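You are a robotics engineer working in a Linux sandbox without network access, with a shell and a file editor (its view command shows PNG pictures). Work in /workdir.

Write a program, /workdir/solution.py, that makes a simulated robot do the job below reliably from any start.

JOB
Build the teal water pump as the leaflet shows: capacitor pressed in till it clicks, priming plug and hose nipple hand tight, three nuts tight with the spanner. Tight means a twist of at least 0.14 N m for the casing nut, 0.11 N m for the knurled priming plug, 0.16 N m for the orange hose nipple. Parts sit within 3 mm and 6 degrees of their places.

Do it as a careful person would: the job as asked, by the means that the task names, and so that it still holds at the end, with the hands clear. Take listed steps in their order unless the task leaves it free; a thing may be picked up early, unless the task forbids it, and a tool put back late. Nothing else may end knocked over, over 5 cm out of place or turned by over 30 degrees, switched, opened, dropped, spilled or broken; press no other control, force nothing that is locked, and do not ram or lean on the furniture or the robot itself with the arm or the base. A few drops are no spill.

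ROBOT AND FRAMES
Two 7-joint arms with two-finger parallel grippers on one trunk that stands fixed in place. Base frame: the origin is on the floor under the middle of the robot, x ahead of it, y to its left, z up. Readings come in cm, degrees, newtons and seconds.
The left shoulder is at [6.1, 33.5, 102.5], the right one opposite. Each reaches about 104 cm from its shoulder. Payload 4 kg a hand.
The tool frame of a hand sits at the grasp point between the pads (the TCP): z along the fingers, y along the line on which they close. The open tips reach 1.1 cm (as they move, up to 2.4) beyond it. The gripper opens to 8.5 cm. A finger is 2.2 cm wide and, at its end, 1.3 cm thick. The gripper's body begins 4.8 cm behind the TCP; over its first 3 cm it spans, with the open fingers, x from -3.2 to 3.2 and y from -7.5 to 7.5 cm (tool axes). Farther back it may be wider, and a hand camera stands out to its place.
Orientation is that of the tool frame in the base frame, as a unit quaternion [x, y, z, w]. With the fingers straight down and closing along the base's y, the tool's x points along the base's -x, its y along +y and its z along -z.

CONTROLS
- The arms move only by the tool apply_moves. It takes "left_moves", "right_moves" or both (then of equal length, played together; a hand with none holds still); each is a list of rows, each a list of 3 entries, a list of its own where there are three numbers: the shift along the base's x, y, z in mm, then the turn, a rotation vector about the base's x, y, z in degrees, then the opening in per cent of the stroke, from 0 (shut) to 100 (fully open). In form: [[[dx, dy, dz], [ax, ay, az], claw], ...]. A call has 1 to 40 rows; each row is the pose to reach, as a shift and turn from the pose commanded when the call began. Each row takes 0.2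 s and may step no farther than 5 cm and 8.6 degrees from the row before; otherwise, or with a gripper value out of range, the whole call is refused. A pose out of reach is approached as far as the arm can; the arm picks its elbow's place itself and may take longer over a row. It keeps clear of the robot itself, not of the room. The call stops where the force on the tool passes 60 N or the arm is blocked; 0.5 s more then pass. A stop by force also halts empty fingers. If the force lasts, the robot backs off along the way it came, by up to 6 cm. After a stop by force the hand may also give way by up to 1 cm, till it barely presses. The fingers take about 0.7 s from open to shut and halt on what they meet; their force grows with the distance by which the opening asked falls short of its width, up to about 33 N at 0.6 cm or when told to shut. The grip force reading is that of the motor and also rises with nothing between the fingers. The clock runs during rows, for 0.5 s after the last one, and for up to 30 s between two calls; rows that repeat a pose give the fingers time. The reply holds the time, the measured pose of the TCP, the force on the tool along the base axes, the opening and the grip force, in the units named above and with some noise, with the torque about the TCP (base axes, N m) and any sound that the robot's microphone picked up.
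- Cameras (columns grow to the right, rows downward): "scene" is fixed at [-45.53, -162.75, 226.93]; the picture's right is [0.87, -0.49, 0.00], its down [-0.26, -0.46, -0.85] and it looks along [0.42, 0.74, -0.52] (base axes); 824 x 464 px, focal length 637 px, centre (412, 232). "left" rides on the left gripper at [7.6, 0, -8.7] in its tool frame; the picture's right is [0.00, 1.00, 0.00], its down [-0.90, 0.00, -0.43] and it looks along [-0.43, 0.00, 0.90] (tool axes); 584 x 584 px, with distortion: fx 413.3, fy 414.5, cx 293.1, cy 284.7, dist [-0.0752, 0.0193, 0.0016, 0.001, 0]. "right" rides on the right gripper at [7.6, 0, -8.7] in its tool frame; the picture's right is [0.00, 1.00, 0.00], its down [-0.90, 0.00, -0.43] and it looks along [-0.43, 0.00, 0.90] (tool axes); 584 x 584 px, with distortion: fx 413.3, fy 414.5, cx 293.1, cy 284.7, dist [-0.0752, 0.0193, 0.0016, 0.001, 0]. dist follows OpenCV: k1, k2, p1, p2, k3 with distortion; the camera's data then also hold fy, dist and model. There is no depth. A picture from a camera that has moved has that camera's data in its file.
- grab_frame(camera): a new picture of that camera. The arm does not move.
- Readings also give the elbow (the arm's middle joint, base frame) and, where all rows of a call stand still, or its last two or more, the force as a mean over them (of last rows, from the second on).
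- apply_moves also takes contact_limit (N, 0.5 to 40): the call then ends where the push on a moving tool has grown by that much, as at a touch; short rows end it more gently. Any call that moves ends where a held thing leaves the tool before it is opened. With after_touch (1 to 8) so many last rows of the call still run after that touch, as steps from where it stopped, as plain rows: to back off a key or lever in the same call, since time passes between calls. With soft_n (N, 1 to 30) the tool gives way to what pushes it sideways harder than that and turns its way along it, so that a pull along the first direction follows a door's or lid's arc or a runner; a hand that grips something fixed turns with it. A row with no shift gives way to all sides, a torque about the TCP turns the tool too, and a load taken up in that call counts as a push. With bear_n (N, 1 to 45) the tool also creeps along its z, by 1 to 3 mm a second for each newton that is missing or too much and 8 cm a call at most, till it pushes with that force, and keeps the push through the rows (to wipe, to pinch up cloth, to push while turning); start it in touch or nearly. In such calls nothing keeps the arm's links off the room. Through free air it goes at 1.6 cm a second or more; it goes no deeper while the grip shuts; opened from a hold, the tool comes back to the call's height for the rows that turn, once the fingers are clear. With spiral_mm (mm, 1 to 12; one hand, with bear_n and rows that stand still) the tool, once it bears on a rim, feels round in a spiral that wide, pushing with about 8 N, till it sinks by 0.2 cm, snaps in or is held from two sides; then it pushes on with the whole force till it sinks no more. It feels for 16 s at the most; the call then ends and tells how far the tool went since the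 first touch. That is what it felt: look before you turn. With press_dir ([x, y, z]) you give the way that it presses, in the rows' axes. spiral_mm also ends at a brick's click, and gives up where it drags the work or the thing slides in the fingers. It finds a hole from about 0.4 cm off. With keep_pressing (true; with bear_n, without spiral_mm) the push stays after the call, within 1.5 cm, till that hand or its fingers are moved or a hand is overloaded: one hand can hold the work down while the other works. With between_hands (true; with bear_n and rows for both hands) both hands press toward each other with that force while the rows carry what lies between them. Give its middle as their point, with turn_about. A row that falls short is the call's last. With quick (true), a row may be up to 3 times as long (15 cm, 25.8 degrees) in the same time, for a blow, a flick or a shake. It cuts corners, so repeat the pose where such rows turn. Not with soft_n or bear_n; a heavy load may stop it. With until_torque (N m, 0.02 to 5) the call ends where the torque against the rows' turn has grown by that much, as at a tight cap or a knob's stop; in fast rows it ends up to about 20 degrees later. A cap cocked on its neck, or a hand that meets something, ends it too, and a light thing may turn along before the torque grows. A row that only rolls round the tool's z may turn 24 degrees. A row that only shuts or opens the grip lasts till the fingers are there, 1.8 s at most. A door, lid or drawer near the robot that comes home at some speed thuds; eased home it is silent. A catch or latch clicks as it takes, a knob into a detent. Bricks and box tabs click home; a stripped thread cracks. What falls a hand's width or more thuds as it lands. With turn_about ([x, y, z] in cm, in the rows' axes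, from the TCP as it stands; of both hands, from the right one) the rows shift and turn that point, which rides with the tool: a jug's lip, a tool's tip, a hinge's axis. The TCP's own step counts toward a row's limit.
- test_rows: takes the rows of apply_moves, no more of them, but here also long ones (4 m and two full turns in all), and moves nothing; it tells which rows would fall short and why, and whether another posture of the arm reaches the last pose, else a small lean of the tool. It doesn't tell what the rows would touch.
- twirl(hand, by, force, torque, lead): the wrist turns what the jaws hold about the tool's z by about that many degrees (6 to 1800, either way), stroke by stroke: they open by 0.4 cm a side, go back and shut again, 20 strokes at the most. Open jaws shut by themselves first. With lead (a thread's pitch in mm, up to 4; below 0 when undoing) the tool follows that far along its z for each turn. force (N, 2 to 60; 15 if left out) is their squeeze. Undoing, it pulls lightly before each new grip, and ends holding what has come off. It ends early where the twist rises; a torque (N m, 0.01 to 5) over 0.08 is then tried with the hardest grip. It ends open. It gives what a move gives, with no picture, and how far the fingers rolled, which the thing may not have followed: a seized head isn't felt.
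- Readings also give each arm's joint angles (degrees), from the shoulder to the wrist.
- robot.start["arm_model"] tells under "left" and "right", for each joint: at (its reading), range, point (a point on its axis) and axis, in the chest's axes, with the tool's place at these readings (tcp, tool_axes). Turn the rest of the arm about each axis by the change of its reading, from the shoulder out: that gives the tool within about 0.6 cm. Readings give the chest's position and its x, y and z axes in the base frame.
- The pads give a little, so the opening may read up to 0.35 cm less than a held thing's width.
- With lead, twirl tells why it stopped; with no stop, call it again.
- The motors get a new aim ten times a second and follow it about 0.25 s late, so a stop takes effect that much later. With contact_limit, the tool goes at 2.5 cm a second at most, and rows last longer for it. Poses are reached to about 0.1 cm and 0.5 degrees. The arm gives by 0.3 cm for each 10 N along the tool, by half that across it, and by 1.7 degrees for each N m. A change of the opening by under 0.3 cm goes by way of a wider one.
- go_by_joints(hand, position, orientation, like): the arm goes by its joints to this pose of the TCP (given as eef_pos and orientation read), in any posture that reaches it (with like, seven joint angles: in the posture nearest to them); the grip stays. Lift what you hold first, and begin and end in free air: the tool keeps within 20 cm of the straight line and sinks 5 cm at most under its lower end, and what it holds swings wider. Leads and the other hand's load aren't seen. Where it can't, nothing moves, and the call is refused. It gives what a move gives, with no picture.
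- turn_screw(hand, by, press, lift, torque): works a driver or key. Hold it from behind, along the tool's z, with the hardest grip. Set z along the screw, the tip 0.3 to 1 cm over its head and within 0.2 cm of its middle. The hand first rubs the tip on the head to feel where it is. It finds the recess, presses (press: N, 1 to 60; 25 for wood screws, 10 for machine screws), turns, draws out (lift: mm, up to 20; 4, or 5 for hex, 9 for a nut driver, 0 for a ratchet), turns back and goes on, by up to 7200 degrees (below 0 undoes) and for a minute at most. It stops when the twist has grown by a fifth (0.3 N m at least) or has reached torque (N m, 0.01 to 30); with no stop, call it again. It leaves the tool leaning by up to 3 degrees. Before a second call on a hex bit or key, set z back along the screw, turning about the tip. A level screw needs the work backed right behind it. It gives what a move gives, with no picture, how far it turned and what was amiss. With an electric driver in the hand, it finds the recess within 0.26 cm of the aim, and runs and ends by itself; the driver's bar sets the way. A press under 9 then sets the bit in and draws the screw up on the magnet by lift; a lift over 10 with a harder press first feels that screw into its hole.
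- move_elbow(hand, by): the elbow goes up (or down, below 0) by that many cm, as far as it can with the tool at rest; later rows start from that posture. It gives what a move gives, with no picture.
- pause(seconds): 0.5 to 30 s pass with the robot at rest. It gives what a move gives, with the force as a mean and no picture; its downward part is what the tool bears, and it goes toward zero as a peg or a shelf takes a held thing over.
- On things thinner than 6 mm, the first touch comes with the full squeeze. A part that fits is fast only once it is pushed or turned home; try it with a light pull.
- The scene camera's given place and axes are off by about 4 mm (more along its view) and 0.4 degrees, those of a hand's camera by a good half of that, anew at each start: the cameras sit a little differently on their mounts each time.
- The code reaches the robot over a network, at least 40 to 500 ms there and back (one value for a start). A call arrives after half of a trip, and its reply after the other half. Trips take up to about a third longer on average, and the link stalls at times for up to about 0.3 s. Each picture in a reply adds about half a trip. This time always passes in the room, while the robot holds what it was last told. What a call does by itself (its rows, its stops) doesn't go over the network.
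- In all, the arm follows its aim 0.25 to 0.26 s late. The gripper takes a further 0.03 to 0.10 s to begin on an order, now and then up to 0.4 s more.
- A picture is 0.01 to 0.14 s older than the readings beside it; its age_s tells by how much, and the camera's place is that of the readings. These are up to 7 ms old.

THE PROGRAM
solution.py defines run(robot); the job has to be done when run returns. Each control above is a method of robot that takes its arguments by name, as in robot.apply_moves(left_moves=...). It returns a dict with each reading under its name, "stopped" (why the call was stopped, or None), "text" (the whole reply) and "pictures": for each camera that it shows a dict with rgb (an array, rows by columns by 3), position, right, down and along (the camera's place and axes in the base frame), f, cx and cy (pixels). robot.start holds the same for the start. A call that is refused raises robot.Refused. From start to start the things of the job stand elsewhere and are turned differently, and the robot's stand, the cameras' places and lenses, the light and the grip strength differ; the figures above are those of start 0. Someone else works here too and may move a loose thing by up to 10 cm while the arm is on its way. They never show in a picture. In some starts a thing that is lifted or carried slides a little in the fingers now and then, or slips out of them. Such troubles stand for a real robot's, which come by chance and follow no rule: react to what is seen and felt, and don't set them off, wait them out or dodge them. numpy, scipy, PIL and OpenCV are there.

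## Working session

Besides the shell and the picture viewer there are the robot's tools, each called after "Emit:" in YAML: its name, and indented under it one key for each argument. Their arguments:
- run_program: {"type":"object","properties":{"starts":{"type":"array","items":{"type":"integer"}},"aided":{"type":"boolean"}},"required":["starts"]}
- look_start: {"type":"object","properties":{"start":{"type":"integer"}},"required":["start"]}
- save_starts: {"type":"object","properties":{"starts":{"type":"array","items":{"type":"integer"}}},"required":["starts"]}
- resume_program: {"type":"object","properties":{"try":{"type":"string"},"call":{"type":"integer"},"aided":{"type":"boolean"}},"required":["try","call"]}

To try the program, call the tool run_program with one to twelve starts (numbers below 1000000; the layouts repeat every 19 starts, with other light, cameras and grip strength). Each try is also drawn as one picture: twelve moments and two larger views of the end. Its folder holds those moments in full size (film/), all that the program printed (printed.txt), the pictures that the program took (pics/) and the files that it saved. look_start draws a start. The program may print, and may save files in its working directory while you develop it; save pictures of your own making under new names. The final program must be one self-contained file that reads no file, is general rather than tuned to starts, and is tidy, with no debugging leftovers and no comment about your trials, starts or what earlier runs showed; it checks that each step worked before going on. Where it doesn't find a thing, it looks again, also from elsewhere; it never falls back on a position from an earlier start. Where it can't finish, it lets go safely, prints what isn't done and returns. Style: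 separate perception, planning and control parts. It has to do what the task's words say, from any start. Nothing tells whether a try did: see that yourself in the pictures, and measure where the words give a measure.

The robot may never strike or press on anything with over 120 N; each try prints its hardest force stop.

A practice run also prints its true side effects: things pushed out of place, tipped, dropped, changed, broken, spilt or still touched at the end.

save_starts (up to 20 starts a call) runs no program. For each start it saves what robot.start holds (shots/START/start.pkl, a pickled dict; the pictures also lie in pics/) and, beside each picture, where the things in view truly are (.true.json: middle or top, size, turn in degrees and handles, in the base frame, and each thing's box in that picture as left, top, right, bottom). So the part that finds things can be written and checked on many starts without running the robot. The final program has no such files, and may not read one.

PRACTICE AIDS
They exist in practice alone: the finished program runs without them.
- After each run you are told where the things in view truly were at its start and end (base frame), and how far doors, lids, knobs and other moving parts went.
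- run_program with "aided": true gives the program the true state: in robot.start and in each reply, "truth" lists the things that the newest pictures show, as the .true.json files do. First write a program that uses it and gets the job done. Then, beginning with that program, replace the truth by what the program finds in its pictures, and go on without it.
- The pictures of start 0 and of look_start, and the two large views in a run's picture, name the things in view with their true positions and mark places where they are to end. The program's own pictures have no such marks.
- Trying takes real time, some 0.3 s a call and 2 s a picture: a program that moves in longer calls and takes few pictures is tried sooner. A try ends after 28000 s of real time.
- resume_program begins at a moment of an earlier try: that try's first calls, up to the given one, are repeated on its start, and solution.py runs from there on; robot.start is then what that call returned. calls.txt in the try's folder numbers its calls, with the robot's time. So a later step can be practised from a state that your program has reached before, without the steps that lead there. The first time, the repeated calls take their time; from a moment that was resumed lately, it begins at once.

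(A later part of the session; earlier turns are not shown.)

View /tmp/a.png

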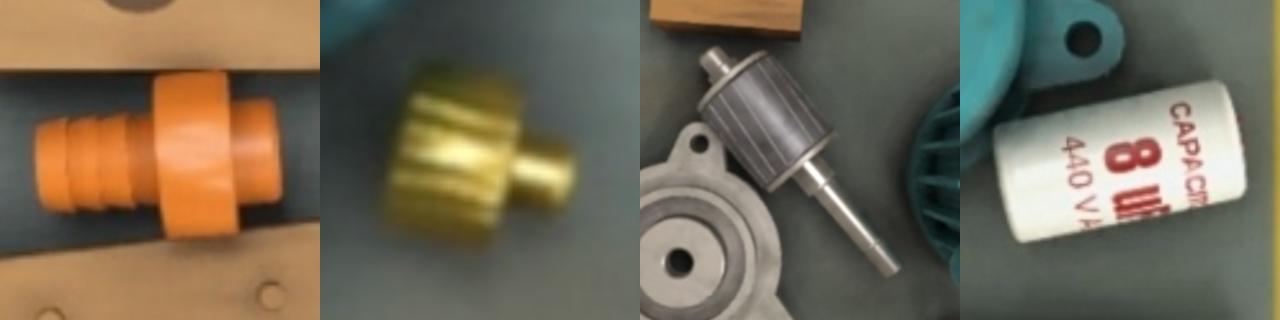

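```bash
cd /workdir && wc -l dev/src/* dev/hooks.py && cat dev/src/10_head* dev/src/20_parts*
```

```text
  122 dev/src/10_head.py
  159 dev/src/20_parts.py
  331 dev/src/30_percept.py
  273 dev/src/40_plan.py
  142 dev/src/50_arm.py
  625 dev/src/60_job.py
  117 dev/hooks.py
 1769 total
"""Builds the teal water pump of the leaflet with the left arm.

Lengths are in cm and angles in degrees.  A pose is a 4 x 4 matrix in the base frame.
"""
import copy
import itertools
from dataclasses import dataclass, field, replace

import cv2
import numpy as np
from scipy.ndimage import maximum_filter
from scipy.optimize import least_squares
from scipy.spatial.transform import Rotation

UP = np.array([0.0, 0.0, 1.0])


class Failed(Exception):
    """A step of the job did not work."""


class Dropped(Failed):
    """The held thing has left the fingers."""


# ======================================================================================
# Geometry
# ======================================================================================

def unit(v):
    return np.asarray(v, float) / np.linalg.norm(v, axis=-1, keepdims=True)


def wrap(angle, period=360.0):
    return (angle + period / 2) % period - period / 2


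def polar(radius, angle, z=0.0):
    return np.array([radius * np.cos(np.radians(angle)), radius * np.sin(np.radians(angle)), z])


def bearing_of(v):
    return float(np.degrees(np.arctan2(v[1], v[0])))


def turn(axis, angle):
    return Rotation.from_rotvec(unit(axis) * angle, degrees=True).as_matrix()


def frame(position=(0, 0, 0), rotation=None):
    pose = np.eye(4)
    pose[:3, 3] = position
    if rotation is not None:
        pose[:3, :3] = rotation
    return pose


def upright(position, yaw=0.0):
    return frame(position, turn(UP, yaw))


def inverse(pose):
    return frame(-pose[:3, :3].T @ pose[:3, 3], pose[:3, :3].T)


def place(pose, points):
    return np.asarray(points, float) @ pose[:3, :3].T + pose[:3, 3]


def shifted(pose, shift):
    return frame(pose[:3, 3] + shift, pose[:3, :3])


def raised(pose, height):
    return shifted(pose, UP * height)


def turned(pose, angle, centre, axis=UP):
    rotation = turn(axis, angle)
    return frame(centre + rotation @ (pose[:3, 3] - centre), rotation @ pose[:3, :3])


def yaw_of(pose):
    return bearing_of(pose[:3, 0])


def lean_of(pose):
    return float(np.degrees(np.arccos(np.clip(pose[2, 2], -1, 1))))


def turn_between(start, end):
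    return Rotation.from_matrix(end[:3, :3] @ start[:3, :3].T).as_rotvec(degrees=True)


def gap(a, b):
    """Level distance between two poses."""
    return float(np.linalg.norm(a[:2, 3] - b[:2, 3]))


def hand_axes(yaw, tilt=0.0):
    """Fingers down, leaning by tilt toward yaw, the camera on the side they lean to."""
    return turn(UP, yaw) @ turn([0, 1, 0], -tilt) @ np.diag([1.0, -1.0, -1.0])


def tip_reach(width):
    """How far the finger tips stand beyond the tool point at an opening."""
    return float(np.sqrt(5.75 ** 2 - (width / 2 - 0.55) ** 2) - 3.3)


def finger_boxes(width):
    """Boxes in the tool's frame that hold the fingers and their links, as ranges of x, y and z."""
    half, tip = width / 2, tip_reach(width)
    boxes = np.array([[(-1.15, 1.15), (half - 0.05, half + 1.4), (tip - 4.0, tip + 0.05)],
                      [(-1.5, 1.5), (half + 0.4, half + 2.6), (tip - 5.6, tip - 3.2)],
                      [(-2.0, 2.0), (1.6, half + 2.6), (-6.3, tip - 5.2)]])
    return np.vstack([boxes, boxes * [[1], [-1], [1]]])


def box_points(box, count=2):
    return np.array(list(itertools.product(*(np.linspace(*span, count) for span in box))))


# ======================================================================================
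# The parts: each in its own frame, z up from its foot
# ======================================================================================

STUD_CIRCLE = 5.6
STUD_ANGLES = (0.0, 120.0, -120.0)
STUD_TOP = 14.88
SHAFT_TOP = 16.4
CUP = np.array([-7.63, 0.0, 6.55])
PLUG_PORT = polar(5.6, -60.0, 4.97)
NIPPLE_PORT = np.array([0.0, 0.0, 6.15])


@dataclass
class Outline:
    """Edges of a part as points with their directions; rods add view-dependent sides."""
    points: np.ndarray = field(default_factory=lambda: np.zeros((0, 3)))
    tangents: np.ndarray = field(default_factory=lambda: np.zeros((0, 3)))
    rods: tuple = ()

    def __add__(self, other):
        return Outline(np.vstack([self.points, other.points]),
                       np.vstack([self.tangents, other.tangents]), self.rods + other.rods)

    def moved(self, pose):
        rods = tuple((place(pose, a), place(pose, b), r) for a, b, r in self.rods)
        return Outline(place(pose, self.points), self.tangents @ pose[:3, :3].T, rods)

    def seen_from(self, eye):
        points, tangents = [self.points], [self.tangents]
        for a, b, radius in self.rods:
            if abs(unit(b - a) @ unit(eye - a)) > 0.98:
                continue
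            side = radius * unit(np.cross(b - a, eye - a))
            for sign in (-1, 1):
                line = path([a + sign * side, b + sign * side])
                points.append(line.points)
                tangents.append(line.tangents)
        return np.vstack(points), np.vstack(tangents)


def ring(radius, z, centre=(0, 0, 0), arc=(0.0, 360.0)):
    count = max(4, int((18 + 9 * radius) * (arc[1] - arc[0]) / 360))
    angles = arc[0] + (np.arange(count) + 0.5) / count * (arc[1] - arc[0])
    return Outline(np.array([polar(radius, a, z) + [centre[0], centre[1], 0] for a in angles]),
                   np.array([polar(1, a + 90) for a in angles]))


def path(corners, step=0.25):
    outline = Outline()
    for a, b in zip(np.array(corners[:-1], float), np.array(corners[1:], float)):
        count = max(3, int(np.linalg.norm(b - a) / step))
        along = (np.arange(count)[:, None] + 0.5) / count
        outline += Outline(a + along * (b - a), np.tile(unit(b - a), (count, 1)))
    return outline


def rod(radius, low, high, centre=(0, 0, 0)):
    return Outline(rods=((np.array([centre[0], centre[1], low]),
                          np.array([centre[0], centre[1], high]), radius),))


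def hexagon(across_flats, z):
    """A hexagon with a corner on the x axis."""
    return path([polar(across_flats / np.sqrt(3), 60 * k, z) for k in range(7)], 0.15)


def threefold(outline):
    return sum((outline.moved(upright((0, 0, 0), a)) for a in STUD_ANGLES), Outline())


def ear(z):
    centre = (STUD_CIRCLE, 0, 0)
    return ring(0.467, z, centre) + ring(0.98, z, centre, (-80, 80))


def flatted(radius, flat, z):
    """A circle with a flat that faces -y."""
    half = np.degrees(np.arccos(flat / radius))
    return (ring(radius, z, arc=(half - 90, 270 - half))
            + path([polar(radius, -90 - half, z), polar(radius, half - 90, z)], 0.08))


def vanes():
    """The hollow sides of the impeller's six vanes."""
    curve = path([polar(r, 6.3 + 57 * np.log(r / 2), 0.98) for r in np.linspace(1.3, 2.75, 4)])
    return sum((curve.moved(upright((0, 0, 0), a)) for a in range(0, 360, 60)), Outline())


@dataclass(eq=False)
class Part:
    name: str
    outline: Outline
    circles: tuple          # (radius, z) of the edges round its axis that give it away
    radius: float
    height: float
    rest: float             # how high its foot stands over the bench when laid out
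    period: float = 0.0     # the turn after which it looks the same; 0 for a round part
    colour: str = "grey"
    spots: tuple = ()       # (radius, z) of the faces that show that colour
    skirt: Outline = field(default_factory=Outline)     # edges that show only while it is held
    sure: float = 0.43      # the score of its outline that proves a find


def crowned(part, height, below=Outline()):
    """The pump as it looks from above with a part uppermost."""
    return Part("pump", STUDS + below + part.outline.moved(frame(UP * height)),
                tuple((r, z + height) for r, z in part.circles), HOUSING.radius, STUD_TOP, 0.0, 120,
                part.colour, tuple((r, z + height) for r, z in part.spots))


STUDS = threefold(ring(0.3, STUD_TOP, (STUD_CIRCLE, 0, 0)) + rod(0.4, 13.6, 14.7, (STUD_CIRCLE, 0, 0)))
CUP_RIM = ring(1.55, 6.5, CUP) + ring(1.83, 6.57, CUP)
HOUSING_RIM = (ring(4.34, 11.08) + ring(4.67, 11.12)
               + threefold(ring(0.92, 11.13, (STUD_CIRCLE, 0, 0), (-120, 120))))
SHIELD_RIM = threefold(ear(1.59) + ring(4.7, 1.6, arc=(18, 102))) + ring(3.5, 2.05)
STUD_END = ring(0.3, 0.0)
SHAFT_END = flatted(0.555, 0.42, 13.4)
SPANNER_RING = ring(1.02, 0.8) + ring(0.73, 0.8)
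SPANNER_SHANK = sum((path([(1.4, s * 0.66, 0.55), (4.0, s * 0.55, 0.55), (10.5, s * 0.62, 0.55),
                           (13.4, s * 0.82, 0.55)], 0.4) for s in (-1, 1)), Outline())

HOUSING = Part("housing", HOUSING_RIM + ring(2.24, 9.6) + CUP_RIM + STUDS,
               ((4.34, 11.08), (4.67, 11.12), (2.24, 9.6)), 5.6, STUD_TOP, 0.0, 360)
CAPACITOR = Part("capacitor", ring(1.48, 5.7) + rod(1.5, 2.8, 5.5), ((1.48, 5.7),), 1.5, 5.8, 1.8,
                 0, "white", ((1.2, 5.7),), ring(1.5, 0.05, arc=(-50, 50)) + ring(1.5, 0.05, arc=(-45, 45)))
ROTOR = Part("rotor", ring(1.37, 6.85) + ring(2.08, 6.8) + ring(0.77, 8.2) + ring(0.58, 8.2) + ring(0.555, 13.4)
             + rod(0.6, 8.4, 11.3) + rod(2.2, 2.0, 6.4), ((1.37, 6.85), (2.08, 6.8), (0.555, 13.4)),
             2.2, 13.4, 1.6, 0, "grey", ((1.7, 6.85),), sure=0.35)
BEARING = Part("bearing", ring(0.6, 0.93) + ring(0.86, 0.93) + ring(1.36, 0.9) + ring(1.57, 0.9),
               ((0.6, 0.93), (0.86, 0.93), (1.36, 0.9), (1.57, 0.9)), 1.6, 1.0, 1.0, 0,
               "grey", ((1.1, 0.9),))
SHIELD = Part("end shield", ring(0.72, 2.63) + ring(2.04, 2.6) + ring(3.12, 2.06) + SHIELD_RIM,
              ((0.72, 2.63), (2.04, 2.6), (3.12, 2.06), (4.7, 1.6)), 4.7, 2.6, 0.0, 120,
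              "grey", ((1.4, 2.6), (4.1, 1.6)))
GASKET = Part("gasket", ring(3.66, 0.2) + ring(4.49, 0.2), ((3.66, 0.2), (4.49, 0.2)), 4.5, 0.2,
              2.0, 0, "red", ((4.07, 0.2),))
SEAL = Part("shaft seal", ring(0.615, 1.39) + ring(1.2, 1.4), ((0.615, 1.39), (1.2, 1.4)), 1.2, 1.4,
            1.0, 0, "black", ((0.9, 1.4),))
IMPELLER = Part("impeller", ring(0.7, 1.5) + ring(1.06, 1.45) + ring(2.88, 0.18) + vanes(),
                ((0.7, 1.5), (1.06, 1.45), (2.88, 0.18)), 2.9, 1.5, 1.0, 60, "brass", ((2.0, 0.4),))
CASING = Part("casing", ring(1.04, 6.12) + ring(1.76, 6.1) + ring(3.7, 4.38) + ring(4.1, 3.81)
              + threefold(ear(1.0)) + ring(0.525, 4.95, PLUG_PORT) + ring(0.92, 4.93, PLUG_PORT),
              ((1.04, 6.12), (1.76, 6.1), (4.1, 3.81)), 4.6, 6.2, 0.0, 360, "teal", ((2.8, 4.4),))
NUT = Part("nut", ring(0.4, 0.64) + hexagon(1.3, 0.58), ((0.4, 0.64), (0.68, 0.58)), 0.75, 0.65, 1.2,
           60, "grey", ((0.53, 0.64),))
PLUG = Part("priming plug", ring(1.0, 2.18) + rod(1.1, 1.0, 2.0), ((1.04, 2.18),), 1.1, 2.2, 1.0, 0,
            "brass", ((0.3, 2.2), (0.7, 2.2)))
NIPPLE = Part("hose nipple", ring(0.575, 4.71) + ring(0.82, 4.71) + ring(1.6, 2.28),
              ((0.575, 4.71), (0.82, 4.71), (1.6, 2.28)), 1.65, 4.7, 0.9, 0, "red", ((1.3, 2.3),))
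SPANNER = Part("spanner", SPANNER_RING + SPANNER_SHANK
               + ring(1.46, 0.6, (15.05, -0.1, 0), (80, 150)) + ring(1.46, 0.6, (15.05, -0.1, 0), (215, 300)),
               ((1.02, 0.8), (0.73, 0.8)), 1.05, 0.9, 1.3, 360, "grey", ((0.88, 0.8),))

SHIELDED = crowned(SHIELD, 10.8)
GASKETED = crowned(GASKET, 12.4, SHIELD_RIM.moved(frame(UP * 10.8)))
CLOSED = crowned(CASING, 12.58)
```

```bash
cd /workdir && cat dev/src/30_percept*
```

```text
# ======================================================================================
# Perception
# ======================================================================================

def edge_field(image):
    """Edges as ridges of height about 1, their direction doubled so that polarity drops out."""
    smooth = cv2.GaussianBlur(image, (0, 0), 0.7)
    gx, gy = (cv2.Sobel(smooth, cv2.CV_32F, *order, scale=1 / 8) for order in ((1, 0), (0, 1)))
    xx, yy, xy = (gx * gx).sum(2), (gy * gy).sum(2), (gx * gy).sum(2)
    peak = cv2.GaussianBlur(cv2.dilate(xx + yy, np.ones((3, 3))), (0, 0), 1.0)
    return np.dstack([xx - yy, 2 * xy]) / (peak + 30.0)[..., None]


def sample(image, pixels):
    grid = np.clip(pixels, -9, 9999).astype(np.float32).reshape(-1, pixels.shape[-2], 2)
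    return cv2.remap(image, grid, None, cv2.INTER_LINEAR).reshape(*pixels.shape[:-1], -1)


class View:
    """A picture of the hand camera with the camera's place."""

    def __init__(self, picture, tool, width, mount):
        self.rgb = picture["rgb"]
        self.matrix = np.array([[picture["f"], 0, picture["cx"]],
                                [0, picture.get("fy", picture["f"]), picture["cy"]], [0, 0, 1.0]])
        self.dist = np.array(picture.get("dist", np.zeros(5)), float)
        axes = np.array([picture["right"], picture["down"], picture["along"]]).T
        self.given = frame(picture["position"], Rotation.from_matrix(axes).as_matrix())
        self.tool, self.width = tool, width
        self.correct(mount)
        self.fields = {}
        self.white = self.cast()

    def correct(self, mount):
        self.pose = self.given @ mount
        self.eye = self.pose[:3, 3]
        self.clear = self.clear_of_fingers()

    def clear_of_fingers(self):
        mask = np.ones(self.rgb.shape[:2], np.float32)
        for box in finger_boxes(self.width):
            self.paint(mask, place(self.tool, box_points(box)), 0)
        mask[-42:] = 0
        return mask

    def paint(self, mask, points, value):
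        cv2.fillConvexPoly(mask, cv2.convexHull(self.project(points).round().astype(np.int32)), value)

    def masked(self, points, clear):
        """The same view with the patch round some points hidden or uncovered."""
        view = copy.copy(self)
        view.clear, view.fields = self.clear.copy(), {}
        view.paint(view.clear, points, float(clear))
        return view

    def cast(self):
        """The picture's colour cast, from the grey fingers."""
        fingers = self.rgb[cv2.erode(1 - self.clear, np.ones((15, 15))) > 0][::7].astype(float) + 1
        return np.median(fingers / fingers[:, 1:2], axis=0)

    def project(self, points):
        local = (points - self.eye) @ self.pose[:3, :3]
        depth = np.maximum(local[..., 2], 0.5)
        x, y = np.clip(local[..., 0] / depth, -1.5, 1.5), np.clip(local[..., 1] / depth, -1.5, 1.5)
        k1, k2, p1, p2, k3 = self.dist
        r2 = x * x + y * y
        gain = 1 + r2 * (k1 + r2 * (k2 + r2 * k3))
        u = x * gain + 2 * p1 * x * y + p2 * (r2 + 2 * x * x)
        v = y * gain + p1 * (r2 + 2 * y * y) + 2 * p2 * x * y
        return np.stack([u * self.matrix[0, 0] + self.matrix[0, 2],
                         v * self.matrix[1, 1] + self.matrix[1, 2]], -1)

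    def rays(self, pixels):
        """Directions of pixels in the camera's axes."""
        flat = cv2.undistortPoints(np.reshape(pixels, (-1, 1, 2)).astype(float), self.matrix, self.dist)
        return np.c_[flat[:, 0], np.ones(len(flat))]

    def pixels_per_cm(self, point):
        return self.matrix[0, 0] / np.linalg.norm(point - self.eye)

    def edges(self, blur=0):
        """The edge field, blurred by so many pixels, and the finger mask as a third layer."""
        if blur not in self.fields:
            if blur:
                edges = cv2.GaussianBlur(self.edges()[..., :2], (0, 0), blur) * np.hypot(1, blur * 0.8)
            else:
                edges = edge_field(self.rgb.astype(np.float32)) * self.clear[..., None]
            self.fields[blur] = np.dstack([edges, self.clear]).astype(np.float32)
        return self.fields[blur]

    def plan(self, xs, ys, z):
        """The picture as seen on a level plane, with its mask; rows go with x, columns with y."""
        grid = np.stack(np.broadcast_arrays(xs[:, None], ys[None, :], z), -1)
        pixels = self.project(grid)
        return sample(self.rgb, pixels).astype(np.float32), sample(self.clear, pixels)[..., 0]


def calibrate(views):
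    """The camera's true place on its mount, from features that several views share."""
    sift = cv2.SIFT_create(contrastThreshold=0.015, enable_precise_upscale=True)
    features = []
    for view in views:
        grey = cv2.cvtColor(view.rgb, cv2.COLOR_RGB2GRAY)
        mask = cv2.erode(view.clear, np.ones((15, 15))).astype(np.uint8)
        points, descriptors = sift.detectAndCompute(grey, mask)
        features.append((view.rays([p.pt for p in points]), descriptors))
    pairs = []
    for (i, (rays_i, desc_i)), (j, (rays_j, desc_j)) in itertools.combinations(enumerate(features), 2):
        for best, second in cv2.BFMatcher().knnMatch(desc_i, desc_j, k=2):
            if best.distance < 0.75 * second.distance:
                pairs.append((i, j, rays_i[best.queryIdx], rays_j[best.trainIdx]))
    if len(pairs) < 100:
        raise Failed("too few features to calibrate the hand camera")
    first, second, rays_a, rays_b = (np.array(column) for column in zip(*pairs))
    given = np.array([view.given for view in views])

    def mount_of(x):
        return frame(x[:3], Rotation.from_rotvec(x[3:], degrees=True).as_matrix())

    def misses(x):
        poses = given @ mount_of(x)
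        a = np.einsum("nij,nj->ni", poses[first, :3, :3], rays_a)
        b = np.einsum("nij,nj->ni", poses[second, :3, :3], rays_b)
        base = poses[second, :3, 3] - poses[first, :3, 3]
        spread = np.sqrt((np.cross(base, a) ** 2).sum(1) + (np.cross(base, b) ** 2).sum(1))
        return np.r_[views[0].matrix[0, 0] * (np.cross(a, b) * base).sum(1) / spread, x]

    x = np.zeros(6)
    for scale in (3.0, 1.0, 0.4):
        x = least_squares(misses, x, loss="cauchy", f_scale=scale).x
    return mount_of(x)


def agreement(views, outline, poses, blur=0.0):
    """How well the outline lies on the pictures' edges at each pose: about 0 to 1."""
    poses = np.reshape(poses, (-1, 4, 4))
    total, weight = np.zeros(len(poses)), np.zeros(len(poses))
    for view in views:
        points, tangents = outline.seen_from(place(inverse(poses[0]), view.eye))
        axes = poses[:, :3, :3].transpose(0, 2, 1)
        world = points @ axes + poses[:, None, :3, 3]
        pixels = view.project(world)
        along = view.project(world + 0.01 * tangents @ axes) - pixels
        u, v = along[..., 0], along[..., 1]
        level = min(6, int(round(blur * view.pixels_per_cm(poses[0, :3, 3]))))
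        found = sample(view.edges(level), pixels)
        match = (found[..., 0] * (v * v - u * u) - found[..., 1] * 2 * u * v) / (u * u + v * v + 1e-12)
        total += match.mean(1)
        weight += found[..., 2].mean(1)
    return total / np.maximum(weight, 0.6)


def refine(views, outline, pose, spread, pull=0.0, axes=np.eye(3)):
    """Fits an outline near a pose.

    spread: how far it may be off along and about the axes, six numbers.
    pull: how strongly the fit is drawn back to the given pose.
    """
    rng = np.random.default_rng(0)
    spread = np.array(spread, float)
    centre = place(pose, outline.seen_from(UP + 99)[0].mean(0))
    free = spread > 0
    mean, scatter = np.zeros(free.sum()), np.eye(free.sum()) * 0.5
    count = 40 * free.sum()

    def poses_of(steps):
        full = np.zeros((len(steps), 6))
        full[:, free] = steps * spread[free]
        rotations = Rotation.from_rotvec(full[:, 3:] @ axes.T, degrees=True).as_matrix()
        poses = np.tile(np.eye(4), (len(steps), 1, 1))
        poses[:, :3, :3] = rotations @ pose[:3, :3]
        poses[:, :3, 3] = centre + rotations @ (pose[:3, 3] - centre) + full[:, :3] @ axes.T
        return poses

    for blur in (0.3, 0.2, 0.12, 0.06, 0.04, 0.0, 0.0, 0.0, 0.0, 0.0):
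        steps = mean + rng.standard_normal((count, len(mean))) @ scatter.T
        steps[0] = mean
        scores = agreement(views, outline, poses_of(steps), blur * min(0.6, spread[:3].max()))
        scores -= pull * (steps ** 2).sum(1)
        elite = steps[np.argsort(-scores)[:count // 8]]
        mean = elite.mean(0)
        scatter = np.linalg.cholesky(0.85 * np.atleast_2d(np.cov(elite.T)) + 0.15 * scatter @ scatter.T)
    best = poses_of(mean[None])[0]
    return best, float(agreement(views, outline, best)[0])


def best_yaw(views, outline, pose, period, blur=0.1):
    options = [turned(pose, a, pose[:3, 3], pose[:3, 2]) for a in np.arange(-period / 2, period / 2, 1.0)]
    return options[int(np.argmax(agreement(views, Outline(outline.points, outline.tangents), options, blur)))]


def colour_share(views, part, pose):
    """The share of the part's faces that show its colour; glare counts as half."""
    if not part.spots:
        return 1.0
    points = place(pose, np.vstack([ring(r, z).points for r, z in part.spots]))
    shares = []
    for view in views:
        pixels = view.project(points)
        seen = sample(view.clear, pixels)[:, 0] > 0.9
        if seen.sum() < 5:
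            continue
        r, g, b = ((sample(view.rgb, pixels)[seen] + 1.0) / view.white).T
        level = np.median(view.rgb[:340:8, ::8])
        neutral = (r < 1.35 * b) & (g < 1.35 * r)
        tests = {"grey": neutral, "white": neutral & (g > 1.2 * level),
                 "black": (r < 1.5 * b) & (g < 1.4 * r) & (g < 1.1 * level),
                 "red": r > 1.3 * g, "teal": g > 1.3 * r, "brass": (g > 1.25 * b) & (r / g < 1.12 + 0.12 * g / b)}
        shares.append(np.maximum(tests[part.colour], 0.5 * (g > 235)).mean())
    return float(np.mean(shares)) if shares else 0.0


def circle_peaks(views, part, foot, area, count):
    """Places in an area (x from, x to, y from, y to) where the part's circles show."""
    step = 0.1 if part.radius < 2.5 else 0.15
    pad = max(r for r, _ in part.circles) + 0.5
    xs, ys = (np.arange(low - pad, high + pad, step) for low, high in (area[:2], area[2:]))
    total, weight = np.zeros((2, len(xs), len(ys)), np.float32)
    for view in views:
        plans = {}
        for radius, z in part.circles:
            key = round(z / 0.3)
            if key not in plans:
                image, clear = view.plan(xs, ys, foot + z)
                clear = cv2.erode(clear, np.ones((5, 5)))
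                plans[key] = edge_field(image) * clear[..., None], clear
            edges, clear = plans[key]
            half = int(radius / step) + 4
            row, column = np.mgrid[-half:half + 1, -half:half + 1] * step
            band = np.exp(-0.5 * ((np.hypot(row, column) - radius) / (0.7 * step)) ** 2)
            band /= band.sum()
            angle = 2 * np.arctan2(row, column)
            total += cv2.filter2D(edges[..., 0], -1, band * np.cos(angle))
            total += cv2.filter2D(edges[..., 1], -1, band * np.sin(angle))
            weight += cv2.filter2D(clear, -1, band)
    score = total / (weight + 0.5 * len(part.circles))
    inside = (((xs >= area[0]) & (xs <= area[1]))[:, None] & (ys >= area[2]) & (ys <= area[3]))
    peaks = np.argwhere((score == maximum_filter(score, 7)) & inside)
    peaks = peaks[np.argsort(-score[tuple(peaks.T)])[:count]]
    return [np.array([xs[i], ys[j], foot]) for i, j in peaks]


def showing(views, point, count):
    """The views that show a point best."""
    seen = [view for view in views if sample(view.clear, view.project(point[None]))[0, 0] > 0.5]
    return sorted(seen, key=lambda view: -unit(view.eye - point)[2] * view.pixels_per_cm(point))[:count]


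def detect(views, part, foot, area, taken=(), count=6, rise=0.0):
    """Upright poses of a part in an area with their scores, the best first.

    taken: (pose, radius) of places that belong to other things.
    rise: how far the height of its foot is in doubt.
    """
    found = []
    spots = [spot for spot in circle_peaks(views, part, foot, area, 8 * count)
             if all(gap(frame(spot), pose) > radius for pose, radius in taken)
             and colour_share(views, part, frame(spot)) > 0.3]
    for spot in spots[:count]:
        near = showing(views, spot + UP * part.circles[0][1], 4)
        if not near:
            continue
        pose = frame(spot)
        if part.period:
            pose = best_yaw(near, part.outline, pose, part.period)
        spin = min(10.0, 12.0 / part.radius) if part.period else 0.0
        pose, score = refine(near, part.outline, pose, (0.2, 0.2, rise, 0, 0, spin))
        if all(gap(pose, other) > part.radius for other, _ in found):
            found.append((pose, score * min(1.0, 0.4 + colour_share(near, part, pose))))
    return sorted(found, key=lambda item: -item[1])


def around(pose, reach):
    return pose[0, 3] - reach, pose[0, 3] + reach, pose[1, 3] - reach, pose[1, 3] + reach


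def in_hand(view, part, held):
    """The pose of a held part in the tool's frame, and its score; it may have slid between the pads."""
    expected, axes = view.tool @ held, view.tool[:3, :3]
    if part is ROTOR:
        view = view.masked(place(expected, ring(0.9, part.height).points), clear=True)
    spread = (0.15, 0.15, 0.12, 1, 1.5, 4.0 if part.period else 0.0)
    outline = part.outline + part.skirt
    pose, score = refine([view], outline, expected, spread, 0.01, axes)
    pads = place(view.tool, [0, 0, tip_reach(view.width) - 0.8])
    slides = np.array(list(itertools.product(np.arange(-0.3, 0.31, 0.1), np.arange(-0.6, 3.01, 0.1))))
    pitches = np.arange(-16, 17, 2.0)
    options = np.repeat([[turned(expected, pitch, pads, axes[:, 1]) for pitch in pitches]], len(slides), 0)
    options[..., :3, 3] += (slides @ np.array([axes[:, 0], -UP]))[:, None]
    options, doubts = options.reshape(-1, 4, 4), np.tile(0.006 * np.abs(pitches), len(slides))
    for index in np.argsort(doubts - agreement([view], outline, options, 0.05))[:3]:
        slid, better = refine([view], outline, options[index], spread, 0.01, axes)
        if better - doubts[index] > score + 0.1:
            pose, score = slid, better - doubts[index] - 0.1
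    return inverse(view.tool) @ pose, score


def past(view, part, held):
    """The view without what a held part covers."""
    points = part.outline.points
    return view if part is GASKET else view.masked(place(view.tool @ held, np.r_[points, points * [1, 1, 0]]), False)


def with_flat_found(view, pose):
    """The impeller's pose turned so that its model's flat lies where its bore is filled in."""
    patch = np.array([[x, y, 1.45] for x in (-0.2, 0, 0.2) for y in (-0.54, -0.6)])
    options = [turned(pose, a, pose[:3, 3]) for a in range(0, 360, 60)]
    light = [sample(view.rgb, view.project(place(option, patch)))[:, :2].mean() for option in options]
    edge = agreement([view], path([(-0.4, -0.48, 1.42), (0.4, -0.48, 1.42)], 0.08), options, 0.03)
    return options[int(np.argmax(light / np.max(light) + edge))]


def shaft_flat(views, rotor):
    """The direction of the flat on the shaft's end."""
    fits = [refine(views, SHAFT_END, turned(rotor, a, rotor[:3, 3]), (0.15, 0.15, 0, 0, 0, 25))
            for a in range(0, 360, 40)]
    return yaw_of(max(fits, key=lambda fit: fit[1])[0])


def sight_ring(view, spanner, stud):
    """The spanner's pose, the end of the stud that shows through its ring, and the turn of the nut."""
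    spanner = refine([view], SPANNER_RING, spanner, (0.15, 0.15, 0.1, 0, 0, 0), 0.01)[0]
    end, score = refine([view], STUD_END, frame(stud), (0.3, 0.3, 0, 0, 0, 0))
    if score < 0.45:
        return None
    yaws = np.arange(0, 60, 2.0)
    nuts = [upright(end[:3, 3] - UP * (STUD_TOP - NUT_FOOT), yaw) for yaw in yaws]
    wave = agreement([view], hexagon(1.3, 0.3), nuts, 0.02) @ np.exp(6j * np.radians(yaws))
    return spanner, end[:3, 3], float(np.angle(wave, deg=True) / 6)
```

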